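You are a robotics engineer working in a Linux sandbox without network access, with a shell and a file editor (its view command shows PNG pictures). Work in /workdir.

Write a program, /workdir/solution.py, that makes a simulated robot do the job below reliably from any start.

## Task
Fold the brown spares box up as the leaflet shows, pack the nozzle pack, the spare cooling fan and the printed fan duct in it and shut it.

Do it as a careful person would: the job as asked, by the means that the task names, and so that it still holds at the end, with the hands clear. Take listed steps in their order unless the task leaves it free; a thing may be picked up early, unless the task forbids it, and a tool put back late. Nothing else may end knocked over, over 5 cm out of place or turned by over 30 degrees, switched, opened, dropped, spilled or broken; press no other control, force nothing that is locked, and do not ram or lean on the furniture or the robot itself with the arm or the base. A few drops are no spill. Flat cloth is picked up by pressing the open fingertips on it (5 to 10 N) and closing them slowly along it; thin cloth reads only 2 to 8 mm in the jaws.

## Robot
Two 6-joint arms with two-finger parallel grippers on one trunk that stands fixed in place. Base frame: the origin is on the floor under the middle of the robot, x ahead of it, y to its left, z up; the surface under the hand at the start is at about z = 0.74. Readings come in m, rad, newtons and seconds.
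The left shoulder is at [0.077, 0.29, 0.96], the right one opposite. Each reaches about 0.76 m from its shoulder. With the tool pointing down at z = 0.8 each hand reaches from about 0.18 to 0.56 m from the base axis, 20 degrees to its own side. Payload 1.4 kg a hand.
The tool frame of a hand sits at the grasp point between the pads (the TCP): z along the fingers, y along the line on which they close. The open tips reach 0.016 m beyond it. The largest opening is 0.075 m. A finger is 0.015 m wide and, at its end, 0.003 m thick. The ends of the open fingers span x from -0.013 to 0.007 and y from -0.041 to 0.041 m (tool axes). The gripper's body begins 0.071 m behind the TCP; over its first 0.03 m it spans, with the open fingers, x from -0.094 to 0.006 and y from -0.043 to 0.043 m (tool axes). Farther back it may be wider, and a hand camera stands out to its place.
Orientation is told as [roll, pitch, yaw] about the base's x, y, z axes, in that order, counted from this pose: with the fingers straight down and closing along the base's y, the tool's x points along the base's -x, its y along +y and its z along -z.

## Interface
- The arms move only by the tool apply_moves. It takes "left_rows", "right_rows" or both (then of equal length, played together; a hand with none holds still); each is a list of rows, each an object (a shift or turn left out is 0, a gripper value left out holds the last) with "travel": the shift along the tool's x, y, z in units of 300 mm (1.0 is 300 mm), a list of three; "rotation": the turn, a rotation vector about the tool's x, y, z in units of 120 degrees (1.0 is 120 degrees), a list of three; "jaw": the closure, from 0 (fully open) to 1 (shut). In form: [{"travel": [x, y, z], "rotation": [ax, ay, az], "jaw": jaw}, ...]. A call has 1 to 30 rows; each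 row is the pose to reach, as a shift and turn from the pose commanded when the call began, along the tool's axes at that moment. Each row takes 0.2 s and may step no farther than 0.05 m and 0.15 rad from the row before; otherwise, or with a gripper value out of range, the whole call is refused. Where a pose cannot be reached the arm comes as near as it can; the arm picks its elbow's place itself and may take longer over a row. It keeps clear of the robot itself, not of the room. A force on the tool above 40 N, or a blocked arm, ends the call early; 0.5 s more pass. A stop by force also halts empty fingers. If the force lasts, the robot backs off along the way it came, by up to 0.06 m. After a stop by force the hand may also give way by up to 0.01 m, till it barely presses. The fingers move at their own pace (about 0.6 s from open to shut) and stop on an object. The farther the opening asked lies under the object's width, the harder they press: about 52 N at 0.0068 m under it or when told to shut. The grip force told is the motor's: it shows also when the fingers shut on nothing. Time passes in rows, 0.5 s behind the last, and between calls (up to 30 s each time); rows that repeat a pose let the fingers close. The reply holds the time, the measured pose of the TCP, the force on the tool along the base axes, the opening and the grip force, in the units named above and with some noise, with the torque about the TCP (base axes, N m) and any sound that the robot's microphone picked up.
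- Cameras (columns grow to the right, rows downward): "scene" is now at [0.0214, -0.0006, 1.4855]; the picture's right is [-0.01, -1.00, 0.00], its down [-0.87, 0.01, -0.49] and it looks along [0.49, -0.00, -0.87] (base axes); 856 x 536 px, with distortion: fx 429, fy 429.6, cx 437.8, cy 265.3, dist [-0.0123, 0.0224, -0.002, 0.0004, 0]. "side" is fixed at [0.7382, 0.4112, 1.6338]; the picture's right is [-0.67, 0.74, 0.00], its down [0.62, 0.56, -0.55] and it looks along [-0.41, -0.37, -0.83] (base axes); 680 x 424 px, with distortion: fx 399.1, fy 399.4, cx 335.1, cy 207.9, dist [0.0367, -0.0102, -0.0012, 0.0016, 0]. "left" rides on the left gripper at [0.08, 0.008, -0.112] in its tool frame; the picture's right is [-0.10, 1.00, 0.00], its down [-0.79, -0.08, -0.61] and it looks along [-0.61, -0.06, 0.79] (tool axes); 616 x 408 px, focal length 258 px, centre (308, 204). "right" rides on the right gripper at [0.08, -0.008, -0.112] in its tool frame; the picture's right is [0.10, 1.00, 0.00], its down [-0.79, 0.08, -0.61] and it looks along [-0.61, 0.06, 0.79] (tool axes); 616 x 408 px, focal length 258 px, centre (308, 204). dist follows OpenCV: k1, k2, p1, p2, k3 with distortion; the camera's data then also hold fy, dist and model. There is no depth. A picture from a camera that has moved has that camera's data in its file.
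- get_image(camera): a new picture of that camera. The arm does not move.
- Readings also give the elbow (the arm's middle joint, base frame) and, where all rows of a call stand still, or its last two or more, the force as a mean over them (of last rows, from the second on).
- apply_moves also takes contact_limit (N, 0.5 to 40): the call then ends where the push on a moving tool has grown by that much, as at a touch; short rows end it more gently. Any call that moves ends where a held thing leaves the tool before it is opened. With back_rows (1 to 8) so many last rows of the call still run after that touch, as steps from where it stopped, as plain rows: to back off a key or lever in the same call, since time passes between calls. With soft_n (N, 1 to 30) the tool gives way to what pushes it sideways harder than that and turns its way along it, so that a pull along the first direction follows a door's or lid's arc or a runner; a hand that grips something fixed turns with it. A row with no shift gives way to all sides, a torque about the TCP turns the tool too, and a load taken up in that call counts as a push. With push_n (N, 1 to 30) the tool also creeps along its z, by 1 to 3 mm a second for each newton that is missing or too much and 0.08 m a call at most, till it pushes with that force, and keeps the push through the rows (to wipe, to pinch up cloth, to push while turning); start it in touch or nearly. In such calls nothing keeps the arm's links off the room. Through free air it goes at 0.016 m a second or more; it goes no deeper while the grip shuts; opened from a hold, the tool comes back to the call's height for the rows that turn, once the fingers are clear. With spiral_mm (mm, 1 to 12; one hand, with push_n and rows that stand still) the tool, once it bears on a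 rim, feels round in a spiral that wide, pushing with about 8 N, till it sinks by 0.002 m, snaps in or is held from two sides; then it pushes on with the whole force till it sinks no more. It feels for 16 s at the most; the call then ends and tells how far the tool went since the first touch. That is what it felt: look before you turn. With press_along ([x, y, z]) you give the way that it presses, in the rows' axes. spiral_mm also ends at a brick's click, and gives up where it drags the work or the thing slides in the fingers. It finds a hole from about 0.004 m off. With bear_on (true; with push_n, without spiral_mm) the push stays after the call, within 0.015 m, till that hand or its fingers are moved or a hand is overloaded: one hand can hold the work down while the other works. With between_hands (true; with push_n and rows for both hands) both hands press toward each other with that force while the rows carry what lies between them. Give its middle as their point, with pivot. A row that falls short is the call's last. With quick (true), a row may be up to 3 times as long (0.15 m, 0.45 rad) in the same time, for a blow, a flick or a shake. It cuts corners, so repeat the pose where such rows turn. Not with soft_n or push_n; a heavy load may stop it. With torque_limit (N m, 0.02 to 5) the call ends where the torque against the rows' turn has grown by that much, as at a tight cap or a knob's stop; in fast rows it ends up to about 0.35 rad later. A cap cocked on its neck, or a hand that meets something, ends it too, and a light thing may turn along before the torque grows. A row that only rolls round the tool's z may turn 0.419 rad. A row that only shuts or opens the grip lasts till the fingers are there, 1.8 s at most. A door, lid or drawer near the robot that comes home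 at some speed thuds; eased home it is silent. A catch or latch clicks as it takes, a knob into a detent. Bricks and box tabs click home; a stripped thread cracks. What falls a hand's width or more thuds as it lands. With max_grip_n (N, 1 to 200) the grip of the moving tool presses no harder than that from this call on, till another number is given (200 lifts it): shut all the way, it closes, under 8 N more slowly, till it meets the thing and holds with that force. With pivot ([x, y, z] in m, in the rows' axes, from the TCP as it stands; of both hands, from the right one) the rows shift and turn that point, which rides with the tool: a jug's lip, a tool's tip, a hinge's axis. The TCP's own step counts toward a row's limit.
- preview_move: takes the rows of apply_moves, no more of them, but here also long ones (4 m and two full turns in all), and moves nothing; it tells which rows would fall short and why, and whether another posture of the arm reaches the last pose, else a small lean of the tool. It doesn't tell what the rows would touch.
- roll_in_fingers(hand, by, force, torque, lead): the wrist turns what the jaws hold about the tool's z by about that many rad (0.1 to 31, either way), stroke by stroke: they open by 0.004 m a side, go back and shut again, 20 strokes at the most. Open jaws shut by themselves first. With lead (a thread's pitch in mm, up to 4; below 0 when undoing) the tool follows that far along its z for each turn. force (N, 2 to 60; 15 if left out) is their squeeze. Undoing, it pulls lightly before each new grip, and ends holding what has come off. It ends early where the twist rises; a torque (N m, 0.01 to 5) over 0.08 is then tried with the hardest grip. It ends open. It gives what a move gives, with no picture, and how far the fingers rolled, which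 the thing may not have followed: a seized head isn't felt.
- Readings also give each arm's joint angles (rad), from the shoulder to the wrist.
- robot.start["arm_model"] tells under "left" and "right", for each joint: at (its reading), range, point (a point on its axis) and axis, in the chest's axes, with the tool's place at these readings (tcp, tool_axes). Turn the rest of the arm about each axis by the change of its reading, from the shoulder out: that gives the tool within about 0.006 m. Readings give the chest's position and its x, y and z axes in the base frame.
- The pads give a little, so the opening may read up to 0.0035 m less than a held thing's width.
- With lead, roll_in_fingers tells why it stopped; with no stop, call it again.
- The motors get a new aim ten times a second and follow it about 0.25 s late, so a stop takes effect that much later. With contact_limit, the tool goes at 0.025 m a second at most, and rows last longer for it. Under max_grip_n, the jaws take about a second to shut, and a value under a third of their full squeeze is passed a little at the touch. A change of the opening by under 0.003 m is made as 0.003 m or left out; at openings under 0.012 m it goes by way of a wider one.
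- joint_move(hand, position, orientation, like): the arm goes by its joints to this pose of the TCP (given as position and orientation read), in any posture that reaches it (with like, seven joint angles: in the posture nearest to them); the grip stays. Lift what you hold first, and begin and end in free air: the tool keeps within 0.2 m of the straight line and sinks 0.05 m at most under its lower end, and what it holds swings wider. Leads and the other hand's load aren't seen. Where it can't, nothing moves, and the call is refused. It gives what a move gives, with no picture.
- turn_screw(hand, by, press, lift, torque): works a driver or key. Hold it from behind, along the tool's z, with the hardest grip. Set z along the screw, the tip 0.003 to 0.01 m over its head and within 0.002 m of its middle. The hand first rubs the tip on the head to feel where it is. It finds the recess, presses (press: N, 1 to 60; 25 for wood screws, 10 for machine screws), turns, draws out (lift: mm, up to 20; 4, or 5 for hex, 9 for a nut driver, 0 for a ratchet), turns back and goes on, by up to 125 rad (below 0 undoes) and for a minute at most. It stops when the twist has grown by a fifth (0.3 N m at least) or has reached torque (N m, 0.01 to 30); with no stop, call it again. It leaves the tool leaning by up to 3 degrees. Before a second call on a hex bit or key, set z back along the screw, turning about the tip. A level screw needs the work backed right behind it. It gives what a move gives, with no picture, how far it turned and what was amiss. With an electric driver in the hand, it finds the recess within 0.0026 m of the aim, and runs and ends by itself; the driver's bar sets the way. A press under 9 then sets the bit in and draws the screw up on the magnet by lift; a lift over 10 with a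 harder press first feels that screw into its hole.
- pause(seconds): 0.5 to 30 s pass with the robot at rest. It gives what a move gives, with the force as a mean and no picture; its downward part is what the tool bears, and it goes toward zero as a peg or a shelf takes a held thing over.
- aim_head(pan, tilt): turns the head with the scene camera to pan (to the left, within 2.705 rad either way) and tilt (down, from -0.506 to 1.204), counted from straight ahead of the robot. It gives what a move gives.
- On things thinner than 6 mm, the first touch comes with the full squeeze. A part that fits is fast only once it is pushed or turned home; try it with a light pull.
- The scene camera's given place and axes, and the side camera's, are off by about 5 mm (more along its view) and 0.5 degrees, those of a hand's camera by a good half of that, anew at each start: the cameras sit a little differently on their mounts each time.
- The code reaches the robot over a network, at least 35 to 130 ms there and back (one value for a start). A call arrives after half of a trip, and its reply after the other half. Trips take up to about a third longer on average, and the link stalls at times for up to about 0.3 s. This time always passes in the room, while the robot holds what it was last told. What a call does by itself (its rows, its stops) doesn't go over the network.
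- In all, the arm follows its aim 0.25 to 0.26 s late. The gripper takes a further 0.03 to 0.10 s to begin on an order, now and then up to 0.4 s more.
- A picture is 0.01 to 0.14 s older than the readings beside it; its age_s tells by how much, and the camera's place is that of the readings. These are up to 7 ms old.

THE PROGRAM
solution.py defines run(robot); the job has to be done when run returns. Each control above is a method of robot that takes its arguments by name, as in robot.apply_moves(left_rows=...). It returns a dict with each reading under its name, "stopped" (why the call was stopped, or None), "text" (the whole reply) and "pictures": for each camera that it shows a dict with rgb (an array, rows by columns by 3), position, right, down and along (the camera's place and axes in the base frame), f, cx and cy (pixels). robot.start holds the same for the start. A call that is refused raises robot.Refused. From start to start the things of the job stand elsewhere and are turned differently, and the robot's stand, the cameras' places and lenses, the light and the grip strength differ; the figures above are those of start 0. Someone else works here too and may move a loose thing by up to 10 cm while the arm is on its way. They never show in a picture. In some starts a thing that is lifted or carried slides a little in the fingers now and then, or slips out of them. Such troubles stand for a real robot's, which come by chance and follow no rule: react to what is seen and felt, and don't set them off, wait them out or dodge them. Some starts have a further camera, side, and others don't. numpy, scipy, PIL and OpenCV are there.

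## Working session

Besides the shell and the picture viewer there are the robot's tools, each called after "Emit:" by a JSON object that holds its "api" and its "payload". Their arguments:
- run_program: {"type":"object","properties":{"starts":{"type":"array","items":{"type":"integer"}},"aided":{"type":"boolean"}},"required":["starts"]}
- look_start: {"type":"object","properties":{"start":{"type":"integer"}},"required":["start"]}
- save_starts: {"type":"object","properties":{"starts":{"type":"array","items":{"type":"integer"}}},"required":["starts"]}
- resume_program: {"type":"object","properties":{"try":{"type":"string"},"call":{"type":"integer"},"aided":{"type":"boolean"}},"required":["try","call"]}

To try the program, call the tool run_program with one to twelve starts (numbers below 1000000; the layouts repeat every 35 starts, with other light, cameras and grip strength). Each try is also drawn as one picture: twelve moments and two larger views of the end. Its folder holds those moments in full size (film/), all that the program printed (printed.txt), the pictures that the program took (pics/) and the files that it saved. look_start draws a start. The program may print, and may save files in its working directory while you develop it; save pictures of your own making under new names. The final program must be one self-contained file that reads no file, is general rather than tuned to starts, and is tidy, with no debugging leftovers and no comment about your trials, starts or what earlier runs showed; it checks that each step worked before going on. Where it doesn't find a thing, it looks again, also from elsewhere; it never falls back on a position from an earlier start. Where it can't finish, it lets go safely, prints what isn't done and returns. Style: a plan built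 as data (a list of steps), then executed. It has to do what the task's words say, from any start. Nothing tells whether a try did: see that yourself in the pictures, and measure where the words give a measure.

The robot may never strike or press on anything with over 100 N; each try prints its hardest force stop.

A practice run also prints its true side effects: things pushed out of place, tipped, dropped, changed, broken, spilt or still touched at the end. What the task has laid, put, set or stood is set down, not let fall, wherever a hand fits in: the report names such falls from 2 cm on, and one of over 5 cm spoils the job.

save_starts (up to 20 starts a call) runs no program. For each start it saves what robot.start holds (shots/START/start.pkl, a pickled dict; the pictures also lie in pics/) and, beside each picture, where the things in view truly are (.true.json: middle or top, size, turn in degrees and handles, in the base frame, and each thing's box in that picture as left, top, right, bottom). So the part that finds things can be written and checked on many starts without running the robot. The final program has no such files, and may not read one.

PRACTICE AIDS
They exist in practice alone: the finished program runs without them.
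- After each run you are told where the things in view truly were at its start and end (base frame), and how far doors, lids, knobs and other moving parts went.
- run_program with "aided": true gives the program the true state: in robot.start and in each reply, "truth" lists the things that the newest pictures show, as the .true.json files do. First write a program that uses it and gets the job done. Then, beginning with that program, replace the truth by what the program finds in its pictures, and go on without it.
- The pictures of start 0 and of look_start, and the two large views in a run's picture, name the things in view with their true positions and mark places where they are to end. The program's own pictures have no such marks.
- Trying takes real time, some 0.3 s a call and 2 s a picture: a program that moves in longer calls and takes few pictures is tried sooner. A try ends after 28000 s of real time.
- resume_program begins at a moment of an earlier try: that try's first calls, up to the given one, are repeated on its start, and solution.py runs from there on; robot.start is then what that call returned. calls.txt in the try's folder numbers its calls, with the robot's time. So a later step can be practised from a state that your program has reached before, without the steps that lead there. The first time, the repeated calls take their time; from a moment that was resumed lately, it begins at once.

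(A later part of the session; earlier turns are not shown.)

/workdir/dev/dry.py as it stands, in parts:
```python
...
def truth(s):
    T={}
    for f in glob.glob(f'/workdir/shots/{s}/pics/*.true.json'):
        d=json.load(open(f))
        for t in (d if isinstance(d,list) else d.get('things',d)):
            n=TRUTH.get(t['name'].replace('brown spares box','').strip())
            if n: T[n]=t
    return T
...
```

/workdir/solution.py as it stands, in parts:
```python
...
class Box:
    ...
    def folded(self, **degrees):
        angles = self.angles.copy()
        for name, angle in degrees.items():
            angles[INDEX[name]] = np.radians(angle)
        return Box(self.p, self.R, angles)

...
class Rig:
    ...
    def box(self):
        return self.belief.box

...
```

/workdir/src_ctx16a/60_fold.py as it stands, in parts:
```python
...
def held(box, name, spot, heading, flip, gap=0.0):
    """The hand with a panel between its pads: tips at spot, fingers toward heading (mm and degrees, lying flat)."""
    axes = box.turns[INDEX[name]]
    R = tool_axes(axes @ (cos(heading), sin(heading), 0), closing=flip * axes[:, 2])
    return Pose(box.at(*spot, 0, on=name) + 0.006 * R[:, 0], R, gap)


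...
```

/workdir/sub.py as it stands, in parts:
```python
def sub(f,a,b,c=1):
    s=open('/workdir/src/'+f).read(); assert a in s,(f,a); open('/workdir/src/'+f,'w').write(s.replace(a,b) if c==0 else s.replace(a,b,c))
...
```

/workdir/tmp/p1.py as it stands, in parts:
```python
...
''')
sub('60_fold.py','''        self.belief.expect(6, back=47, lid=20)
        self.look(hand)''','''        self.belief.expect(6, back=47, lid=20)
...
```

```bash
cd /workdir && cat src/70_pack.py; cat final.py
```

```text
# ---------------------------------------------------------------- packing

# Place on the box's floor (mm), and the yaws in the box that suit each spare.
BERTHS = {FAN: ((31, 35), (0, 90, 180, 270)), DUCT: ((-31, 35), (0, 90, 180, 270)), PACK: ((0, -19), (0, 180))}
HOLD = 12             # newtons with which a spare is gripped


def grip_on(name, foot, yaw, side, pitch, play=0.0, skew=0.0, short=0.0):
    """The fingertips at a spare's foot or short of it, closing along its y (side 0, 180) or its x (side 90, 270)."""
    width = np.ptp(SPARES[name], axis=0)[0 if side % 180 else 1]
    if name == DUCT and side % 180:
        foot, width = foot + about(Z, yaw) @ (0, 0.014, 0), 0.028
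    facing = about(Z, yaw + side + skew)
    return Pose(foot + facing @ (-short, 0, 0.006 * sin(-pitch)), facing @ about(Y, pitch) @ DOWN,
                min(width + play, OPEN))


def above(pose, height=0.06):
    return pose.changed(height * (Z - 0.4 * pose.R[:, 2]))


class Packer(Folder):
    """Puts the spares in the box."""

    def berths(self, name):
        """Where in the box a spare is to lie: at its own place, or the nearest one that is free."""
        wanted, yaws = BERTHS[name]
        outline = SPARES[name][SPARES[name][:, 2] == 0] * 1000
        rim = np.vstack([outline, (outline + np.roll(outline, 1, 0)) / 2, [[0, 0, 0]]])

        def cost(place):
            points = np.array([self.box.at(*point) for point in rim + (*place, 8)])
            room = min([0.007] + [block_distance(points, *self.room.blocks[other]).min() for other in self.stowed])
            return norm(np.subtract(place, wanted)) / 1000 - 20 * room

        length, width = outline.max(0)[:2]
        grid = product(np.linspace(length - 55, 55 - length, 9), np.linspace(width - 45, 35, 11))
        place = min([wanted, *grid], key=cost)
        return [(self.box.at(*place, 1.4), self.box.yaw + yaw) for yaw in yaws]

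    def halts(self, hand):
        """Free places within easy reach where a spare can be set down to be gripped anew."""
        shoulder, places = self.arms[hand].points[0], []
        for radius, bearing in product((0.42, 0.47, 0.37), range(-15, 46, 6)):
            foot = self.ground(shoulder + about(Z, bearing * -np.sign(shoulder[1])) @ X * radius)
            rim = foot + 0.045 * np.array([(cos(a), sin(a), 0.1) for a in range(0, 360, 45)])
            level = all(self.ground(point)[2] == foot[2] for point in rim) and rim[:, 0].min() > self.table_edge
            room = [block_distance(foot, *block) for key, block in self.room.blocks.items() if key != "board"]
            if level and min(self.box.distance(foot), *room) > 0.06:
                places += [(foot, bearing * -np.sign(shoulder[1]) + yaw) for yaw in range(0, 360, 90)]
        return places[:16]

    def best_setting(self, hand, name, side, pitch, places):
        """How well, where among places and at what pitch a spare gripped in this way can be set down."""
        def worth(way):
            pose = grip_on(name, *places[way[0]], side, way[1], 0.008)
            ease = self.ease(hand, [above(pose, 0.07), pose.changed(0.006 * Z)], ())
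            return min(ease, 0.2) + 1 - (way[1] - pitch) / 60 if ease else 0

        way = max(product(range(len(places)), (pitch, pitch + 12)), key=worth)
        return worth(way), *way

    def plan_move(self, hand, name, places, skews=(0,), short=0.0):
        """Side, pitch, skew and shortfall of the grip that takes a spare to one of the places most easily, or None."""
        ways = []
        for side, pitch, skew in product((0, 90, 180, 270), (-15, -30, -45, -52), skews):
            pose = grip_on(name, *self.spares[name], side, pitch, 0.024, skew, short)
            ease = self.ease(hand, [above(pose), pose.changed(0.006 * Z)], ())
            setting = ease and self.best_setting(hand, name, side, pitch, places)[0]
            if setting:
                narrow = name == DUCT and side % 180 > 0
                score = min(ease, 0.2) + setting + pitch / 400 - abs(skew) / 200 + 0.05 * narrow
                ways.append((score, side, pitch, skew, short))
        log('  move',name,fm(max(ways),1,3) if ways else None)
        return max(ways)[1:] if ways else None

    def sight(self, hand, name, near):
        """Find a spare by the hand's camera, one in the box from high above; returns how much higher it seems."""
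        inside = self.box.distance(near) < 0.01
        if inside:
            self.view(hand)
        camera = self.look(hand) if inside else self.picture(hand)
        if not self.find_spare(name, camera, near, 0.14, 0.001):
            raise Setback(f"the {name} is not where it should be")
        return 0.0 if inside else self.range_spare(name, camera)

    def take_spare(self, hand, name):
        """Grip a spare and lift it; returns whether it is gripped squarely."""
        for _ in range(4):
            self.room.blocks.pop(name, None)
            grip = self.plan_move(hand, name, self.berths(name))
            for short in (0.0, 0.008, 0.016, 0.03):
                grip = grip or self.plan_move(hand, name, self.halts(hand), (0, 20, -20), short)
            if not grip:
                raise Setback(f"the {hand} arm does not reach the {name}")
            (side, pitch, skew, short), (foot, yaw) = grip, self.spares[name]
            self.go(hand, above(grip_on(name, foot, yaw, side, pitch, 0.05, skew, short)))
            rise = self.sight(hand, name, foot)
            found, turned = self.spares[name]
            turned = (turned - yaw + ALIKE[name] / 2) % ALIKE[name] - ALIKE[name] / 2
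            if norm(found - foot) < (0.005 if short else 0.025) and abs(turned) < 20:
                break
        else:
            raise Setback(f"the {name} does not stay in one place")
        self.room.blocks.pop(name)
        pose = partial(grip_on, name, found + 0.7 * rise * Z, yaw + turned, side, pitch, skew=skew, short=short)
        wide = pose(0.026)
        self.follow(0.005, **{hand: [above(wide), above(wide, 0.03)] + [wide.changed(z * Z) for z in (0.004, -0.001)]})
        trace('down',self,hand)
        self.follow(0.003, HOLD, 0.02, **{hand: [pose(-0.008)] * 4})
        trace('shut',self,hand)
        if self.arms[hand].gap < pose(-0.014).gap:
            raise Setback(f"the fingers have missed the {name}")
        self.carrying = name, side, pitch
        self.follow(0.006, HOLD, OPEN, **{hand: [pose(-0.008).changed(0.015 * Z), above(pose(-0.008))]})
        trace('lifted',self,hand)
        return not (skew or short)

    def set_spare_down(self, hand, find_places):
        """Set the spare in the fingers down at one of the places that find_places gives, if the arm can."""
        (name, side, pitch), places = self.carrying, find_places()
        worth, choice, pitch = self.best_setting(hand, name, side, pitch, places)
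        if not worth:
            return False

        def pose(play):
            return grip_on(name, *places[choice], side, pitch, play)

        self.go(hand, above(pose(0), 0.07).changed(gap=0.0))
        if self.box.distance(pose(0).tip) < 0.01:
            self.room.laden = hand
            try:
                self.look(hand)
            finally:
                self.room.laden = None
            places = find_places()
        if self.arms[hand].gap < 0.012:
            raise Slipped(f"the {name} has left the fingers")
        there = pose(-0.008)
        clear = there.changed(-0.3 * max(0, (places[choice][0] - self.box.p) @ self.box.R[:, 1]) * self.box.R[:, 1])
        self.follow(0.005, HOLD, OPEN, **{hand: [above(clear, 0.065), clear.changed(0.025 * Z),
                                                 there.changed(0.006 * Z), there.changed(-0.002 * Z)]})
        trace('set',self,hand)
        loose, self.carrying = pose(0).changed(gap=min(self.arms[hand].gap + 0.01, OPEN)), None
        self.follow(0.002, **{hand: [loose] * 3})
        self.follow(0.005, **{hand: [above(loose, 0.02), above(loose, 0.07)]})
        self.note_spare(name, *places[choice])
        trace('off',self,hand)
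        return True

    def spot_of(self, foot):
        """The point of the box's floor (mm) that is nearest to a point in the room."""
        return np.r_[(foot - self.box.p) @ self.box.R[:, :2] * 1000, 1.4]

    def packed(self, name):
        """Whether a spare lies in the box, clear of where the wings and the flap will be."""
        foot, yaw = self.spares[name]
        corners = (SPARES[name] @ about(Z, yaw).T + foot - self.box.p) @ self.box.R
        if abs(corners[:, 0]).max() < 0.076 and corners[:, 1].min() > -0.057 and corners[:, 1].max() < 0.082:
            self.stowed[name] = self.spot_of(foot), yaw - self.box.yaw
        return name in self.stowed

    def nudge(self, hand, name):
        """Drag a spare that lies in the box toward its place, with the shut fingertips pressed on its top."""
        (foot, yaw), berth = self.spares[name], self.berths(name)[0][0]
        self.room.blocks.pop(name, None)
        self.park(OTHER[hand])
        self.pin(hand, [(*self.spot_of(foot)[:2], 1.4 + 1000 * SPARES[name][:, 2].max())], 4, (0, -15, 15))
        shift = np.clip((berth - foot) * (1, 1, 0), -0.02, 0.02)
        self.follow(0.004, **{hand: self.goal[hand].changed(shift, force=2 * unit(shift) - 4 * Z)})
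        trace('nudged',self,hand)
        self.unpin(hand)
        self.park(hand)
        self.note_spare(name, foot + shift, yaw)
        self.belief.loosen(0.006, 2)

    def carry(self, hand, name):
        """Take a spare to the box, or else to where it can be gripped better."""
        squarely = self.carrying or self.take_spare(hand, name)
        if not (squarely and self.set_spare_down(hand, partial(self.berths, name))
                or self.set_spare_down(hand, partial(self.halts, hand))):
            raise Setback(f"the {hand} arm finds no place for the {name}")

    def pack(self, hand, name):
        for attempt in range(5):
            spot = self.spot_of(self.spares[name][0])
            if self.carrying or (abs(spot[:2]) > (85, 68)).any():
                self.carry(hand, name)
            elif (spot[1] > BERTHS[name][0][1] - 20 or attempt > 2) and self.packed(name):
                return
            else:
                self.nudge(OTHER[hand], name)
            self.sight(hand, name, self.spares[name][0])
        if not self.packed(name):
            raise Setback(f"the {name} is not in the box")


#!/usr/bin/env python3
"""final.py [out]: src/* without the dev calls -> solution.py"""
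import glob,re,sys,ast
text=''.join(open(f).read() for f in sorted(glob.glob('/workdir/src/*.py')))
lines=[l for l in text.split('\n') if not re.match(r'\s*(log|trace|seen_log|setback_log)\(',l)]
text=re.sub(r'\n{4,}','\n\n\n','\n'.join(lines)).rstrip()+'\n'
ast.parse(text); open(sys.argv[1] if len(sys.argv)>1 else '/workdir/solution.py','w').write(text)
print(len(text.split('\n')),'lines; longest',max(map(len,text.split('\n'))),'; over 120:',sum(len(l)>120 for l in text.split('\n')))
```

```bash
cd /workdir && ./final.py && python3 tmp/unused.py; awk 'length>120 {print FILENAME": "FNR": "$0}' solution.py; grep -n "#" solution.py | grep -v "# -----" | cut -c1-150; grep -n "open(\|pickle\|truth\|import " solution.py
```

```text
2436 lines; longest 121 ; over 120: 1
def run 2428
undefined set()
solution.py: 1635:         return held(self.box.folded(**{name: angle, side: 88 if upright else max(self.box[side], 82)}), name, *grip, gap)
85:# Box frame: origin in the middle of the bottom, x along its length, y toward the lid, z up.
103:# name: panel it hangs on, middle of its crease, direction away from the crease, outline (mm, lying flat)
253:JOINTS = [0, 1, 3, 4, 5, 6]                       # of the seven told, the third is fixed
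254:SERVO = np.array([80, 80, 80, 10, 10, 10.0])      # N m per rad
255:REACH = 0.016                                     # fingertips beyond the TCP
258:# What is estimated of an arm, with its spread at the outset.
260:    "zero": np.radians([1.5, 1.5, 1.5, 2, 2, 2]),                 # joint zeros
261:    "foot": np.array([0.007, 0.007, 0.005, 0.01, 0.01, 0.01]),    # place of the arm's foot
262:    "mount": np.array([0.003, 0.003, 0.003, 0.006, 0.006, 0.006]),  # hand camera
263:    "flex": np.array([1e-6, 0.0007, 0.0015, 0.004, 0.006, 1e-6]),   # rad per N m between motor and link
264:    "play": np.array([0.002, 0.0015, 0.0015, 0.003, 0.004, 0.004]),  # the rest, valid near one posture
267:FRICTION = np.array([0.0032, 0.0062, 0.0055, 0.004, 0.0038, 0.0038])    # rad by which a joint trails
295:        self.adrift = False          # a stop leaves the commanded pose known only roughly
407:CELL = 8              # pixels to a cell of the grid that tells where the robot shows
580:        self.locked = []      # creases that can no longer move
851:        self.laden = None      # the hand that holds a spare
852:        self.spacing = 0.012   # room that the robot wants between its arms
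940:ALIKE = {PACK: 180, FAN: 90, DUCT: 360}       # degrees of turn after which a spare looks the same
1321:GLANCES = ((0.1, 1.0), (0.5, 1.0), (-0.4, 1.0), (0.1, 0.75))      # pan and tilt of the head
1341:        self.stowed = {}          # place (mm) and yaw in the box of each spare that is packed
1342:        self.carrying = None      # name of the spare in the right hand, with the side and pitch of the grip
1484:SETTING = 10          # seconds for which a crease is held bent
1532:        self.lane = None      # how far inside the table's edge the box has to lie at least, and its best x and y
1533:        self.tried = []       # pinches made; one that has to be made again is made in another way if it can be
1982:        lever = np.interp(lid, (30, 45), (1, 0.4))      # a lid bent too far would catch its wings on the ears
1989:                reach = min(reach, (40 + 49 * cos(b)) / max(sin(b + l - 90), 0.1))    # rear finger behind the box
2080:# Place on the box's floor (mm), and the yaws in the box that suit each spare.
2082:HOLD = 12             # newtons with which a spare is gripped
2:import re
3:from contextlib import suppress
4:from functools import partial
5:from itertools import product
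6:from operator import itemgetter
8:import cv2
9:import numpy as np
10:from scipy.spatial.transform import Rotation
```

```bash
cd /workdir && cat > tmp/p.py <<'EOF'
from sub import *
sub('60_fold.py','''        return held(self.box.folded(**{name: angle, side: 88 if upright else max(self.box[side], 82)}), name, *grip, gap)
''','''        box = self.box.folded(**{name: angle, side: 88 if upright else max(self.box[side], 82)})
        return held(box, name, *grip, gap)
''')
EOF
PYTHONPATH=. python3 tmp/p.py; ./build.sh exp/e8.py; python3 - <<'EOF'
import sys; sys.path.insert(0,'dev')
from dry import *
print({truth(s)['box']['centre'][2] for s in range(35) if 'box' in truth(s)})
EOF
./final.py; cp solution.py final_ctx16a.py
```

```text
{0.741}
2437 lines; longest 120 ; over 120: 0
```

Emit:
{"api": "run_program", "payload": {"starts": [200,201,202,203,204,205,206,207,208,209,210,211]}}

```text
start 200: the program ran to its end; ended at 1452 s after 508 calls; force stops 0; side effects: none; picture: runs/104_start200/film.png
truly, at the start (base frame, m): brown spares box middle [0.459, 0.149, 0.741], turned 28.0 degrees; nozzle pack middle [0.705, -0.222, 0.758], turned -93.0 degrees; brown spares box inside top [0.459, 0.15, 0.743], turned 28.0 degrees; spare cooling fan middle [0.535, -0.211, 0.759], turned -93.0 degrees; printed fan duct middle [0.62, -0.217, 0.759], turned -93.0 degrees; brown spares box left side middle [0.361, 0.097, 0.741], turned to 0.0 degrees (shut 90.0, open 0.0); brown spares box left back ear middle [0.318, 0.18, 0.741], turned to 0.0 degrees (shut 90.0, open 0.0); brown spares box left front ear middle [0.405, 0.013, 0.741], turned to -0.0 degrees (shut 90.0, open 0.0); brown spares box back wall middle [0.416, 0.232, 0.741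], turned to -0.0 degrees (shut 90.0, open 0.0); brown spares box left lid wing middle [0.285, 0.266, 0.741], turned to 0.0 degrees (shut 90.0, open 0.0); brown spares box front wall middle [0.503, 0.065, 0.741], turned to -0.0 degrees (shut 90.0, open 0.0); brown spares box wall top middle [0.516, 0.041, 0.741], turned to -0.0 degrees (shut 90.0, open 0.0); brown spares box lid middle [0.375, 0.31, 0.741], turned to -0.0 degrees (shut 90.0, open 0.0); brown spares box inner wall middle [0.528, 0.016, 0.741], turned to -0.0 degrees (shut 90.0, open 0.0); spares order board middle [0.615, -0.216, 0.744], turned -93.0 degrees; brown spares box right side middle [0.558, 0.2, 0.741], turned to -0.0 degrees (shut 90.0, open 0.0)
truly, at the end (base frame, m): brown spares box middle [0.402, 0.138, 0.741], turned 0.0 degrees; nozzle pack middle [0.401, 0.11, 0.752], turned -2.0 degrees; brown spares box inside top [0.402, 0.14, 0.743], turned 0.0 degrees; spare cooling fan middle [0.436, 0.175, 0.753], turned -2.0 degrees; printed fan duct middle [0.375, 0.176, 0.753], turned -2.0 degrees; brown spares box left back ear middle [0.343, 0.204, 0.766], turned to 89.4 degrees (shut 90.0, open 0.0); brown spares box back wall middle [0.402, 0.208, 0.766], turned to 87.6 degrees (shut 90.0, open 0.0); brown spares box right back ear middle [0.461, 0.204, 0.766], turned to 89.5 degrees (shut 90.0, open 0.0); brown spares box left lid wing middle [0.323, 0.143, 0.769], turned to 98.6 degrees (shut 90.0, open 0.0); brown spares box lid middle [0.402, 0.145, 0.787], turned to 95.3 degrees (shut 90.0, open 0.0); brown spares box left side middle [0.316, 0.138, 0.766], turned to 89.7 degrees (shut 90.0, open 0.0); brown spares box right lid wing middle [0.482, 0.143, 0.769], turned to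 98.4 degrees (shut 90.0, open 0.0)
truly, parts that move: brown spares box left side turns from 90 (shut) to 0 (open) degrees: 0 at the start, 0 to 149.2 on the way, 89.7 at the end; brown spares box left back ear turns from 90 (shut) to 0 (open) degrees: 0 at the start, -31.5 to 154.1 on the way, 89.4 at the end; brown spares box left front ear turns from 90 (shut) to 0 (open) degrees: -0 at the start, -31 to 154.2 on the way, 89.6 at the end; brown spares box back wall turns from 90 (shut) to 0 (open) degrees: -0 at the start, -1.7 to 90.6 on the way, 87.6 at the end; brown spares box left lid wing turns from 90 (shut) to 0 (open) degrees: 0 at the start, 0 to 166.3 on the way, 98.6 at the end; brown spares box front wall turns from 90 (shut) to 0 (open) degrees: -0 at the start, -0.1 to 90.6 on the way, 89.4 at the end; brown spares box wall top turns from 90 (shut) to 0 (open) degrees: -0 at the start, -0 to 93.9 on the way, 92 at the end; brown spares box lid turns from 90 (shut) to 0 (open) degrees: -0 at the start, -0 to 95.3 on the way, 95.3 at the end
pack the nozzle pack: stopped in row 13 (right hand): the held thing left the tool; the commanded pose is now the measured one
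The box is folded, packed and shut.

start 201: the program ran to its end; ended at 1427 s after 476 calls; force stops 0; side effects: none; picture: runs/104_start201/film.png
truly, at the start (base frame, m): brown spares box middle [0.466, 0.157, 0.741], turned 19.0 degrees; nozzle pack middle [0.549, -0.159, 0.758], turned -63.0 degrees; brown spares box inside top [0.465, 0.159, 0.743], turned 19.0 degrees; spare cooling fan middle [0.398, -0.236, 0.759], turned -63.0 degrees; printed fan duct middle [0.474, -0.198, 0.759], turned -63.0 degrees; spares order board middle [0.469, -0.2, 0.744], turned -63.0 degrees; brown spares box left side middle [0.36, 0.122, 0.741], turned to -0.0 degrees (shut 90.0, open 0.0); brown spares box left front ear middle [0.391, 0.032, 0.741], turned to -0.0 degrees (shut 90.0, open 0.0); brown spares box left back ear middle [0.331, 0.21, 0.741], turned to 0.0 degrees (shut 90.0, open 0.0); brown spares box inner wall middle [0.513, 0.016, 0.741], turned to 0.0 degrees (shut 90.0, open 0.0); brown spares box wall top middle [0.505, 0.042, 0.741], turned to -0.0 degrees (shut 90.0, open 0.0); brown spares box left lid wing middle [0.311, 0.301, 0.741], turned to 0.0 degrees (shut 90.0, open 0.0); brown spares box front wall middle [0.496, 0.068, 0.741], turned to -0.0 degrees (shut 90.0, open 0.0); brown spares box back wall middle [0.436, 0.246, 0.741], turned to -0.0 degrees (shut 90.0, open 0.0); brown spares box lid middle [0.407, 0.33, 0.741], turned to 0.0 degrees (shut 90.0, open 0.0); brown spares box right front ear middle [0.601, 0.103, 0.741], turned to -0.0 degrees (shut 90.0, open 0.0)
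truly, at the end (base frame, m): brown spares box middle [0.391, 0.13, 0.741], turned 4.0 degrees; nozzle pack middle [0.394, 0.104, 0.752], turned 6.0 degrees; brown spares box inside top [0.391, 0.132, 0.743], turned 4.0 degrees; spare cooling fan middle [0.42, 0.168, 0.753], turned 4.0 degrees; printed fan duct middle [0.359, 0.163, 0.753], turned 95.0 degrees; brown spares box left back ear middle [0.327, 0.192, 0.766], turned to 89.4 degrees (shut 90.0, open 0.0); brown spares box back wall middle [0.386, 0.2, 0.766], turned to 87.7 degrees (shut 90.0, open 0.0); brown spares box right back ear middle [0.445, 0.2, 0.766], turned to 89.4 degrees (shut 90.0, open 0.0); brown spares box lid middle [0.391, 0.137, 0.787], turned to 95.3 degrees (shut 90.0, open 0.0); brown spares box left lid wing middle [0.313, 0.129, 0.769], turned to 100.9 degrees (shut 90.0, open 0.0); spares order board middle [0.469, -0.2, 0.744], turned -63.0 degrees; brown spares box left side middle [0.305, 0.124, 0.766], turned to 89.8 degrees (shut 90.0, open 0.0); brown spares box right lid wing middle [0.469, 0.141, 0.769], turned to 100.4 degrees (shut 90.0, open 0.0); brown spares box right side middle [0.478, 0.137, 0.766], turned to 89.8 degrees (shut 90.0, open 0.0)
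truly, parts that move: brown spares box left side turns from 90 (shut) to 0 (open) degrees: -0 at the start, -0 to 142 on the way, 89.8 at the end; brown spares box left front ear turns from 90 (shut) to 0 (open) degrees: -0 at the start, -14.7 to 153.2 on the way, 89.6 at the end; brown spares box left back ear turns from 90 (shut) to 0 (open) degrees: 0 at the start, -14.7 to 154.3 on the way, 89.4 at the end; brown spares box inner wall turns from 90 (shut) to 0 (open) degrees: 0 at the start, 0 to 154.8 on the way, 88.6 at the end; brown spares box wall top turns from 90 (shut) to 0 (open) degrees: -0 at the start, -0 to 92.7 on the way, 90.7 at the end; brown spares box left lid wing turns from 90 (shut) to 0 (open) degrees: 0 at the start, 0 to 170 on the way, 100.9 at the end; brown spares box front wall turns from 90 (shut) to 0 (open) degrees: -0 at the start, -0.1 to 90.8 on the way, 89.4 at the end; brown spares box back wall turns from 90 (shut) to 0 (open) degrees: -0 at the start, -0.6 to 90.6 on the way, 87.7 at the end
The box is folded, packed and shut.

start 202: the program ran to its end; ended at 1462 s after 498 calls; force stops 0; side effects: none; picture: runs/104_start202/film.png
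truly, at the start (base frame, m): brown spares box middle [0.46, 0.197, 0.741], turned 7.0 degrees; nozzle pack middle [0.676, -0.128, 0.758], turned -105.0 degrees; brown spares box inside top [0.46, 0.199, 0.743], turned 7.0 degrees; spare cooling fan middle [0.511, -0.086, 0.759], turned -105.0 degrees; printed fan duct middle [0.593, -0.107, 0.759], turned -105.0 degrees; brown spares box left side middle [0.35, 0.184, 0.741], turned to -0.0 degrees (shut 90.0, open 0.0); brown spares box left front ear middle [0.361, 0.09, 0.741], turned to -0.0 degrees (shut 90.0, open 0.0); brown spares box left back ear middle [0.339, 0.277, 0.741], turned to 0.0 degrees (shut 90.0, open 0.0); brown spares box front wall middle [0.471, 0.104, 0.741], turned to -0.0 degrees (shut 90.0, open 0.0); brown spares box wall top middle [0.475, 0.076, 0.741], turned to -0.0 degrees (shut 90.0, open 0.0); brown spares box back wall middle [0.449, 0.29, 0.741], turned to -0.0 degrees (shut 90.0, open 0.0); brown spares box inner wall middle [0.478, 0.049, 0.741], turned to 0.0 degrees (shut 90.0, open 0.0); brown spares box left lid wing middle [0.339, 0.369, 0.741], turned to 0.0 degrees (shut 90.0, open 0.0); brown spares box right side middle [0.571, 0.21, 0.741], turned to -0.0 degrees (shut 90.0, open 0.0); brown spares box lid middle [0.439, 0.378, 0.741], turned to -0.0 degrees (shut 90.0, open 0.0); brown spares box right front ear middle [0.582, 0.116, 0.741], turned to -0.0 degrees (shut 90.0, open 0.0)
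truly, at the end (base frame, m): brown spares box middle [0.406, 0.138, 0.741], turned 0.0 degrees; nozzle pack middle [0.406, 0.105, 0.752], turned 2.0 degrees; brown spares box inside top [0.406, 0.14, 0.743], turned 0.0 degrees; spare cooling fan middle [0.44, 0.166, 0.753], turned 0.0 degrees; printed fan duct middle [0.376, 0.181, 0.753], turned -88.0 degrees; brown spares box left back ear middle [0.347, 0.204, 0.766], turned to 89.8 degrees (shut 90.0, open 0.0); brown spares box back wall middle [0.406, 0.208, 0.766], turned to 87.7 degrees (shut 90.0, open 0.0); brown spares box right back ear middle [0.465, 0.204, 0.766], turned to 89.7 degrees (shut 90.0, open 0.0); brown spares box left lid wing middle [0.327, 0.143, 0.769], turned to 97.4 degrees (shut 90.0, open 0.0); brown spares box lid middle [0.406, 0.145, 0.787], turned to 95.2 degrees (shut 90.0, open 0.0); brown spares box left side middle [0.32, 0.138, 0.766], turned to 89.8 degrees (shut 90.0, open 0.0); brown spares box right lid wing middle [0.485, 0.143, 0.769], turned to 99.0 degrees (shut 90.0, open 0.0)
truly, parts that move: brown spares box left side turns from 90 (shut) to 0 (open) degrees: -0 at the start, -0 to 139.4 on the way, 89.8 at the end; brown spares box left front ear turns from 90 (shut) to 0 (open) degrees: -0 at the start, -10.1 to 154.5 on the way, 89.6 at the end; brown spares box left back ear turns from 90 (shut) to 0 (open) degrees: 0 at the start, -10.1 to 154.9 on the way, 89.8 at the end; brown spares box front wall turns from 90 (shut) to 0 (open) degrees: -0 at the start, -0.3 to 90.6 on the way, 89.4 at the end; brown spares box wall top turns from 90 (shut) to 0 (open) degrees: -0 at the start, -0.1 to 93.9 on the way, 91.6 at the end; brown spares box back wall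 turns from 90 (shut) to 0 (open) degrees: -0 at the start, -1 to 90.6 on the way, 87.7 at the end; brown spares box inner wall turns from 90 (shut) to 0 (open) degrees: 0 at the start, 0 to 155.1 on the way, 87.5 at the end; brown spares box left lid wing turns from 90 (shut) to 0 (open) degrees: 0 at the start, 0 to 165.9 on the way, 97.4 at the end
The box is folded, packed and shut.

start 203: the program ran to its end; ended at 1437 s after 496 calls; force stops 0; side effects: none; picture: runs/104_start203/film.png
truly, at the start (base frame, m): brown spares box middle [0.435, 0.151, 0.741], turned 26.0 degrees; nozzle pack middle [0.376, -0.196, 0.758], turned 86.0 degrees; brown spares box inside top [0.434, 0.153, 0.743], turned 26.0 degrees; spare cooling fan middle [0.546, -0.207, 0.759], turned 86.0 degrees; printed fan duct middle [0.461, -0.201, 0.759], turned 86.0 degrees; brown spares box left side middle [0.335, 0.102, 0.741], turned to -0.0 degrees (shut 90.0, open 0.0); brown spares box left back ear middle [0.294, 0.186, 0.741], turned to 0.0 degrees (shut 90.0, open 0.0); brown spares box left front ear middle [0.376, 0.017, 0.741], turned to -0.0 degrees (shut 90.0, open 0.0); brown spares box back wall middle [0.394, 0.235, 0.741], turned to -0.0 degrees (shut 90.0, open 0.0); brown spares box left lid wing middle [0.263, 0.274, 0.741], turned to 0.0 degrees (shut 90.0, open 0.0); brown spares box front wall middle [0.476, 0.067, 0.741], turned to -0.0 degrees (shut 90.0, open 0.0); brown spares box wall top middle [0.488, 0.042, 0.741], turned to -0.0 degrees (shut 90.0, open 0.0); brown spares box lid middle [0.355, 0.315, 0.741], turned to 0.0 degrees (shut 90.0, open 0.0); brown spares box inner wall middle [0.5, 0.017, 0.741], turned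 to 0.0 degrees (shut 90.0, open 0.0); brown spares box right side middle [0.535, 0.2, 0.741], turned to -0.0 degrees (shut 90.0, open 0.0); brown spares box right back ear middle [0.494, 0.284, 0.741], turned to 0.0 degrees (shut 90.0, open 0.0)
truly, at the end (base frame, m): brown spares box middle [0.4, 0.139, 0.741], turned 4.0 degrees; nozzle pack middle [0.4, 0.111, 0.752], turned -177.0 degrees; brown spares box inside top [0.4, 0.141, 0.743], turned 4.0 degrees; spare cooling fan middle [0.429, 0.165, 0.753], turned 94.0 degrees; printed fan duct middle [0.368, 0.177, 0.753], turned -178.0 degrees; brown spares box left back ear middle [0.337, 0.201, 0.766], turned to 89.6 degrees (shut 90.0, open 0.0); brown spares box back wall middle [0.395, 0.209, 0.766], turned to 87.7 degrees (shut 90.0, open 0.0); brown spares box right back ear middle [0.455, 0.209, 0.766], turned to 89.5 degrees (shut 90.0, open 0.0); brown spares box lid middle [0.4, 0.146, 0.787], turned to 95.1 degrees (shut 90.0, open 0.0); spares order board middle [0.466, -0.202, 0.744], turned 86.0 degrees; brown spares box left lid wing middle [0.321, 0.139, 0.769], turned to 99.5 degrees (shut 90.0, open 0.0); brown spares box left side middle [0.314, 0.133, 0.766], turned to 89.7 degrees (shut 90.0, open 0.0); brown spares box right lid wing middle [0.478, 0.149, 0.769], turned to 100.4 degrees (shut 90.0, open 0.0); brown spares box right side middle [0.487, 0.145, 0.766], turned to 89.7 degrees (shut 90.0, open 0.0)
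truly, parts that move: brown spares box left side turns from 90 (shut) to 0 (open) degrees: -0 at the start, -0 to 144.5 on the way, 89.7 at the end; brown spares box left back ear turns from 90 (shut) to 0 (open) degrees: 0 at the start, -23.1 to 154.6 on the way, 89.6 at the end; brown spares box left front ear turns from 90 (shut) to 0 (open) degrees: -0 at the start, -23.2 to 154.1 on the way, 89.6 at the end; brown spares box back wall turns from 90 (shut) to 0 (open) degrees: -0 at the start, -1.4 to 90.6 on the way, 87.7 at the end; brown spares box left lid wing turns from 90 (shut) to 0 (open) degrees: 0 at the start, 0 to 167.6 on the way, 99.5 at the end; brown spares box front wall turns from 90 (shut) to 0 (open) degrees: -0 at the start, -0.1 to 91.4 on the way, 89.4 at the end; brown spares box wall top turns from 90 (shut) to 0 (open) degrees: -0 at the start, -0 to 92.4 on the way, 90.6 at the end; brown spares box lid turns from 90 (shut) to 0 (open) degrees: 0 at the start, -0.1 to 95.1 on the way, 95.1 at the end
The box is folded, packed and shut.

start 204: the program ran to its end; ended at 1431 s after 471 calls; force stops 0; side effects: none; picture: runs/104_start204/film.png
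truly, at the start (base frame, m): brown spares box middle [0.464, 0.156, 0.741], turned -14.0 degrees; nozzle pack middle [0.598, -0.188, 0.758], turned -83.0 degrees; brown spares box inside top [0.465, 0.158, 0.743], turned -14.0 degrees; spare cooling fan middle [0.43, -0.209, 0.759], turned -83.0 degrees; printed fan duct middle [0.514, -0.198, 0.759], turned -83.0 degrees; brown spares box left front ear middle [0.333, 0.091, 0.741], turned to -0.0 degrees (shut 90.0, open 0.0); brown spares box left side middle [0.357, 0.183, 0.741], turned to -0.0 degrees (shut 90.0, open 0.0); brown spares box wall top middle [0.434, 0.038, 0.741], turned to -0.0 degrees (shut 90.0, open 0.0); brown spares box inner wall middle [0.428, 0.011, 0.741], turned to -0.0 degrees (shut 90.0, open 0.0); brown spares box front wall middle [0.441, 0.065, 0.741], turned to -0.0 degrees (shut 90.0, open 0.0); brown spares box left back ear middle [0.38, 0.274, 0.741], turned to 0.0 degrees (shut 90.0, open 0.0); brown spares box back wall middle [0.487, 0.247, 0.741], turned to -0.0 degrees (shut 90.0, open 0.0); brown spares box right front ear middle [0.549, 0.037, 0.741], turned to -0.0 degrees (shut 90.0, open 0.0); brown spares box right side middle [0.572, 0.129, 0.741], turned to -0.0 degrees (shut 90.0, open 0.0); brown spares box left lid wing middle [0.413, 0.36, 0.741], turned to 0.0 degrees (shut 90.0, open 0.0); spares order board middle [0.509, -0.199, 0.744], turned -83.0 degrees
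truly, at the end (base frame, m): brown spares box middle [0.395, 0.138, 0.741], turned -1.0 degrees; nozzle pack middle [0.395, 0.112, 0.752], turned -2.0 degrees; brown spares box inside top [0.395, 0.14, 0.743], turned -1.0 degrees; spare cooling fan middle [0.427, 0.171, 0.753], turned 0.0 degrees; printed fan duct middle [0.365, 0.174, 0.753], turned -90.0 degrees; brown spares box left back ear middle [0.336, 0.205, 0.766], turned to 89.4 degrees (shut 90.0, open 0.0); brown spares box back wall middle [0.395, 0.208, 0.766], turned to 87.6 degrees (shut 90.0, open 0.0); brown spares box right back ear middle [0.454, 0.203, 0.766], turned to 89.4 degrees (shut 90.0, open 0.0); brown spares box left lid wing middle [0.316, 0.144, 0.769], turned to 99.1 degrees (shut 90.0, open 0.0); brown spares box lid middle [0.395, 0.145, 0.788], turned to 94.9 degrees (shut 90.0, open 0.0); brown spares box left side middle [0.308, 0.139, 0.766], turned to 89.8 degrees (shut 90.0, open 0.0); spares order board middle [0.509, -0.199, 0.744], turned -83.0 degrees; brown spares box right lid wing middle [0.473, 0.142, 0.769], turned to 100.4 degrees (shut 90.0, open 0.0)
truly, parts that move: brown spares box left front ear turns from 90 (shut) to 0 (open) degrees: -0 at the start, -18.4 to 154.1 on the way, 89.6 at the end; brown spares box left side turns from 90 (shut) to 0 (open) degrees: -0 at the start, -0 to 144.4 on the way, 89.8 at the end; brown spares box wall top turns from 90 (shut) to 0 (open) degrees: -0 at the start, -0 to 94 on the way, 92.1 at the end; brown spares box inner wall turns from 90 (shut) to 0 (open) degrees: -0 at the start, -0 to 154.8 on the way, 87.1 at the end; brown spares box front wall turns from 90 (shut) to 0 (open) degrees: -0 at the start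, -0.1 to 90.7 on the way, 89.4 at the end; brown spares box left back ear turns from 90 (shut) to 0 (open) degrees: 0 at the start, -18.7 to 154.3 on the way, 89.4 at the end; brown spares box back wall turns from 90 (shut) to 0 (open) degrees: -0 at the start, -1.3 to 90.6 on the way, 87.6 at the end; brown spares box right front ear turns from 90 (shut) to 0 (open) degrees: -0 at the start, -49.4 to 153.1 on the way, 89.6 at the end
The box is folded, packed and shut.

start 205: the program ran to its end; ended at 1656 s after 560 calls; force stops 0; side effects: none; picture: runs/104_start205/film.png
truly, at the start (base frame, m): brown spares box middle [0.406, 0.064, 0.741], turned -8.0 degrees; nozzle pack middle [0.528, -0.223, 0.758], turned -38.0 degrees; brown spares box inside top [0.406, 0.066, 0.743], turned -8.0 degrees; spare cooling fan middle [0.424, -0.357, 0.759], turned -38.0 degrees; printed fan duct middle [0.476, -0.29, 0.759], turned -38.0 degrees; brown spares box left side middle [0.295, 0.08, 0.741], turned to -0.0 degrees (shut 90.0, open 0.0); brown spares box left front ear middle [0.283, -0.014, 0.741], turned to -0.0 degrees (shut 90.0, open 0.0); brown spares box left back ear middle [0.308, 0.172, 0.741], turned to 0.0 degrees (shut 90.0, open 0.0); brown spares box front wall middle [0.393, -0.029, 0.741], turned to -0.0 degrees (shut 90.0, open 0.0); brown spares box wall top middle [0.389, -0.056, 0.741], turned to -0.0 degrees (shut 90.0, open 0.0); brown spares box inner wall middle [0.385, -0.083, 0.741], turned to 0.0 degrees (shut 90.0, open 0.0); brown spares box back wall middle [0.418, 0.157, 0.741], turned to -0.0 degrees (shut 90.0, open 0.0); brown spares box left lid wing middle [0.332, 0.262, 0.741], turned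 to 0.0 degrees (shut 90.0, open 0.0); brown spares box right side middle [0.516, 0.049, 0.741], turned to -0.0 degrees (shut 90.0, open 0.0); brown spares box right front ear middle [0.503, -0.045, 0.741], turned to -0.0 degrees (shut 90.0, open 0.0); brown spares box lid middle [0.431, 0.245, 0.741], turned to -0.0 degrees (shut 90.0, open 0.0)
truly, at the end (base frame, m): brown spares box middle [0.4, 0.134, 0.741], turned 5.0 degrees; nozzle pack middle [0.401, 0.107, 0.752], turned 5.0 degrees; brown spares box inside top [0.4, 0.136, 0.743], turned 5.0 degrees; spare cooling fan middle [0.428, 0.172, 0.753], turned 95.0 degrees; printed fan duct middle [0.366, 0.172, 0.753], turned 4.0 degrees; spares order board middle [0.474, -0.294, 0.744], turned -38.0 degrees; brown spares box left back ear middle [0.336, 0.195, 0.766], turned to 89.5 degrees (shut 90.0, open 0.0); brown spares box back wall middle [0.394, 0.204, 0.766], turned to 87.6 degrees (shut 90.0, open 0.0); brown spares box right back ear middle [0.453, 0.205, 0.766], turned to 89.5 degrees (shut 90.0, open 0.0); brown spares box lid middle [0.4, 0.141, 0.788], turned to 94.9 degrees (shut 90.0, open 0.0); brown spares box left lid wing middle [0.321, 0.132, 0.769], turned to 97.6 degrees (shut 90.0, open 0.0); brown spares box left side middle [0.314, 0.127, 0.766], turned to 89.7 degrees (shut 90.0, open 0.0); brown spares box right lid wing middle [0.479, 0.146, 0.769], turned to 98.5 degrees (shut 90.0, open 0.0); brown spares box right side middle [0.487, 0.142, 0.766], turned to 89.7 degrees (shut 90.0, open 0.0); yellow towel middle [0.675, 0.589, 0.765], its own corners [[0.705, 0.689, 0.748], [0.605, 0.608, 0.741], [0.649, 0.468, 0.743], [0.724, 0.636, 0.755]], 20% lying open
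truly, parts that move: brown spares box left side turns from 90 (shut) to 0 (open) degrees: -0 at the start, -0 to 143.2 on the way, 89.7 at the end; brown spares box left front ear turns from 90 (shut) to 0 (open) degrees: -0 at the start, -15.5 to 154.7 on the way, 89.6 at the end; brown spares box left back ear turns from 90 (shut) to 0 (open) degrees: 0 at the start, -15.8 to 153.8 on the way, 89.5 at the end; brown spares box front wall turns from 90 (shut) to 0 (open) degrees: -0 at the start, -0.1 to 90.7 on the way, 89.4 at the end; brown spares box wall top turns from 90 (shut) to 0 (open) degrees: -0 at the start, -0.7 to 90.8 on the way, 88.1 at the end; brown spares box inner wall turns from 90 (shut) to 0 (open) degrees: 0 at the start, 0 to 155 on the way, 91.1 at the end; brown spares box back wall turns from 90 (shut) to 0 (open) degrees: -0 at the start, -0.9 to 90.6 on the way, 87.6 at the end; brown spares box left lid wing turns from 90 (shut) to 0 (open) degrees: 0 at the start, 0 to 164.8 on the way, 97.6 at the end
fold an ear in: a move fell short
fold an ear in: a move fell short
pack the fan duct: the fingers have missed the fan duct
The box is folded, packed and shut.

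start 206: the program ran to its end; ended at 1501 s after 510 calls; force stops 0; side effects: none; picture: runs/104_start206/film.png
truly, at the start (base frame, m): brown spares box middle [0.395, 0.177, 0.741], turned 17.0 degrees; nozzle pack middle [0.395, -0.153, 0.758], turned 105.0 degrees; brown spares box inside top [0.395, 0.179, 0.743], turned 17.0 degrees; spare cooling fan middle [0.559, -0.11, 0.759], turned 105.0 degrees; printed fan duct middle [0.477, -0.132, 0.759], turned 105.0 degrees; brown spares box left side middle [0.289, 0.145, 0.741], turned to 0.0 degrees (shut 90.0, open 0.0); brown spares box left back ear middle [0.262, 0.234, 0.741], turned to 0.0 degrees (shut 90.0, open 0.0); brown spares box left front ear middle [0.317, 0.054, 0.741], turned to -0.0 degrees (shut 90.0, open 0.0); brown spares box back wall middle [0.368, 0.267, 0.741], turned to -0.0 degrees (shut 90.0, open 0.0); brown spares box front wall middle [0.422, 0.088, 0.741], turned to -0.0 degrees (shut 90.0, open 0.0); brown spares box wall top middle [0.431, 0.061, 0.741], turned to -0.0 degrees (shut 90.0, open 0.0); brown spares box inner wall middle [0.439, 0.035, 0.741], turned to -0.0 degrees (shut 90.0, open 0.0); brown spares box left lid wing middle [0.245, 0.325, 0.741], turned to 0.0 degrees (shut 90.0, open 0.0); brown spares box lid middle [0.342, 0.352, 0.741], turned to 0.0 degrees (shut 90.0, open 0.0); brown spares box right side middle [0.501, 0.21, 0.741], turned to -0.0 degrees (shut 90.0, open 0.0); brown spares box right back ear middle [0.474, 0.299, 0.741], turned to 0.0 degrees (shut 90.0, open 0.0)
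truly, at the end (base frame, m): brown spares box middle [0.407, 0.143, 0.741], turned 2.0 degrees; nozzle pack middle [0.409, 0.113, 0.752], turned -178.0 degrees; brown spares box inside top [0.407, 0.144, 0.743], turned 2.0 degrees; spare cooling fan middle [0.439, 0.184, 0.753], turned -178.0 degrees; printed fan duct middle [0.377, 0.168, 0.753], turned -177.0 degrees; brown spares box left back ear middle [0.346, 0.207, 0.766], turned to 89.4 degrees (shut 90.0, open 0.0); brown spares box back wall middle [0.405, 0.213, 0.766], turned to 87.6 degrees (shut 90.0, open 0.0); brown spares box right back ear middle [0.464, 0.211, 0.766], turned to 89.4 degrees (shut 90.0, open 0.0); brown spares box lid middle [0.407, 0.15, 0.788], turned to 94.9 degrees (shut 90.0, open 0.0); brown spares box left lid wing middle [0.328, 0.145, 0.769], turned to 99.0 degrees (shut 90.0, open 0.0); brown spares box left side middle [0.321, 0.14, 0.766], turned to 89.8 degrees (shut 90.0, open 0.0); brown spares box right lid wing middle [0.486, 0.15, 0.769], turned to 100.7 degrees (shut 90.0, open 0.0)
truly, parts that move: brown spares box left side turns from 90 (shut) to 0 (open) degrees: 0 at the start, 0 to 145.9 on the way, 89.8 at the end; brown spares box left back ear turns from 90 (shut) to 0 (open) degrees: 0 at the start, -27.3 to 154.7 on the way, 89.4 at the end; brown spares box left front ear turns from 90 (shut) to 0 (open) degrees: -0 at the start, -27.3 to 154.3 on the way, 89.6 at the end; brown spares box back wall turns from 90 (shut) to 0 (open) degrees: -0 at the start, -1.5 to 90.6 on the way, 87.6 at the end; brown spares box front wall turns from 90 (shut) to 0 (open) degrees: -0 at the start, -0.1 to 91 on the way, 89.4 at the end; brown spares box wall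 top turns from 90 (shut) to 0 (open) degrees: -0 at the start, -0.1 to 93.9 on the way, 91.8 at the end; brown spares box inner wall turns from 90 (shut) to 0 (open) degrees: -0 at the start, -0 to 154.8 on the way, 87.4 at the end; brown spares box left lid wing turns from 90 (shut) to 0 (open) degrees: 0 at the start, 0 to 166.6 on the way, 99 at the end
fold an ear in: a move fell short
The box is folded, packed and shut.

start 207: the program ran to its end; ended at 1425 s after 484 calls; force stops 0; side effects: none; picture: runs/104_start207/film.png
truly, at the start (base frame, m): brown spares box middle [0.419, 0.044, 0.741], turned -4.0 degrees; nozzle pack middle [0.453, -0.388, 0.758], turned -169.0 degrees; brown spares box inside top [0.419, 0.046, 0.743], turned -4.0 degrees; spare cooling fan middle [0.422, -0.221, 0.759], turned -169.0 degrees; printed fan duct middle [0.438, -0.305, 0.759], turned -169.0 degrees; brown spares box left side middle [0.309, 0.053, 0.741], turned to -0.0 degrees (shut 90.0, open 0.0); brown spares box left front ear middle [0.301, -0.042, 0.741], turned to -0.0 degrees (shut 90.0, open 0.0); brown spares box left back ear middle [0.316, 0.146, 0.741], turned to 0.0 degrees (shut 90.0, open 0.0); spares order board middle [0.437, -0.3, 0.744], turned -169.0 degrees; brown spares box inner wall middle [0.408, -0.105, 0.741], turned to 0.0 degrees (shut 90.0, open 0.0); brown spares box front wall middle [0.412, -0.049, 0.741], turned to -0.0 degrees (shut 90.0, open 0.0); brown spares box back wall middle [0.427, 0.138, 0.741], turned to -0.0 degrees (shut 90.0, open 0.0); brown spares box wall top middle [0.41, -0.077, 0.741], turned to -0.0 degrees (shut 90.0, open 0.0); brown spares box left lid wing middle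 [0.334, 0.237, 0.741], turned to 0.0 degrees (shut 90.0, open 0.0); brown spares box lid middle [0.434, 0.226, 0.741], turned to -0.0 degrees (shut 90.0, open 0.0); brown spares box right side middle [0.53, 0.035, 0.741], turned to -0.0 degrees (shut 90.0, open 0.0)
truly, at the end (base frame, m): brown spares box middle [0.401, 0.134, 0.741], turned 2.0 degrees; nozzle pack middle [0.401, 0.107, 0.752], turned 3.0 degrees; brown spares box inside top [0.401, 0.136, 0.743], turned 2.0 degrees; spare cooling fan middle [0.433, 0.168, 0.753], turned -87.0 degrees; printed fan duct middle [0.368, 0.172, 0.753], turned -89.0 degrees; spares order board middle [0.437, -0.3, 0.744], turned -170.0 degrees; brown spares box left back ear middle [0.34, 0.198, 0.766], turned to 89.4 degrees (shut 90.0, open 0.0); brown spares box back wall middle [0.399, 0.204, 0.766], turned to 87.7 degrees (shut 90.0, open 0.0); brown spares box right back ear middle [0.458, 0.202, 0.766], turned to 89.4 degrees (shut 90.0, open 0.0); brown spares box lid middle [0.401, 0.141, 0.787], turned to 95.3 degrees (shut 90.0, open 0.0); brown spares box left lid wing middle [0.322, 0.136, 0.769], turned to 99.6 degrees (shut 90.0, open 0.0); brown spares box left side middle [0.315, 0.131, 0.766], turned to 89.8 degrees (shut 90.0, open 0.0); brown spares box right lid wing middle [0.48, 0.142, 0.769], turned to 100.1 degrees (shut 90.0, open 0.0); brown spares box right side middle [0.488, 0.137, 0.766], turned to 89.8 degrees (shut 90.0, open 0.0); yellow towel middle [0.675, 0.589, 0.765], its own corners [[0.705, 0.689, 0.748], [0.605, 0.608, 0.741], [0.649, 0.468, 0.743], [0.724, 0.636, 0.755]], 20% lying open
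truly, parts that move: brown spares box left side turns from 90 (shut) to 0 (open) degrees: -0 at the start, -0 to 144.3 on the way, 89.8 at the end; brown spares box left front ear turns from 90 (shut) to 0 (open) degrees: -0 at the start, -18.2 to 154 on the way, 89.6 at the end; brown spares box left back ear turns from 90 (shut) to 0 (open) degrees: 0 at the start, -18.5 to 154.1 on the way, 89.4 at the end; brown spares box inner wall turns from 90 (shut) to 0 (open) degrees: 0 at the start, 0 to 154.8 on the way, 89.4 at the end; brown spares box front wall turns from 90 (shut) to 0 (open) degrees: -0 at the start, -0.2 to 90.6 on the way, 89.4 at the end; brown spares box back wall turns from 90 (shut) to 0 (open) degrees: -0 at the start, -0.9 to 90.6 on the way, 87.7 at the end; brown spares box wall top turns from 90 (shut) to 0 (open) degrees: -0 at the start, -0.2 to 91.7 on the way, 89.8 at the end; brown spares box left lid wing turns from 90 (shut) to 0 (open) degrees: 0 at the start, 0 to 167.7 on the way, 99.6 at the end
The box is folded, packed and shut.

start 208: the program ran to its end; ended at 1586 s after 538 calls; force stops 0; side effects: none; picture: runs/104_start208/film.png
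truly, at the start (base frame, m): brown spares box middle [0.479, 0.245, 0.741], turned 24.0 degrees; nozzle pack middle [0.578, -0.065, 0.758], turned -28.0 degrees; brown spares box inside top [0.478, 0.246, 0.743], turned 24.0 degrees; spare cooling fan middle [0.498, -0.215, 0.759], turned -28.0 degrees; printed fan duct middle [0.538, -0.14, 0.759], turned -28.0 degrees; brown spares box left side middle [0.377, 0.2, 0.741], turned to -0.0 degrees (shut 90.0, open 0.0); brown spares box left back ear middle [0.34, 0.286, 0.741], turned to 0.0 degrees (shut 90.0, open 0.0); brown spares box left front ear middle [0.415, 0.113, 0.741], turned to -0.0 degrees (shut 90.0, open 0.0); brown spares box back wall middle [0.442, 0.331, 0.741], turned to -0.0 degrees (shut 90.0, open 0.0); brown spares box front wall middle [0.517, 0.159, 0.741], turned to -0.0 degrees (shut 90.0, open 0.0); brown spares box left lid wing middle [0.313, 0.374, 0.741], turned to 0.0 degrees (shut 90.0, open 0.0); brown spares box wall top middle [0.528, 0.133, 0.741], turned to -0.0 degrees (shut 90.0, open 0.0); brown spares box inner wall middle [0.539, 0.108, 0.741], turned to 0.0 degrees (shut 90.0, open 0.0); brown spares box lid middle [0.406, 0.412, 0.741], turned to 0.0 degrees (shut 90.0, open 0.0); brown spares box right side middle [0.581, 0.289, 0.741], turned to -0.0 degrees (shut 90.0, open 0.0); brown spares box right back ear middle [0.544, 0.375, 0.741], turned to 0.0 degrees (shut 90.0, open 0.0)
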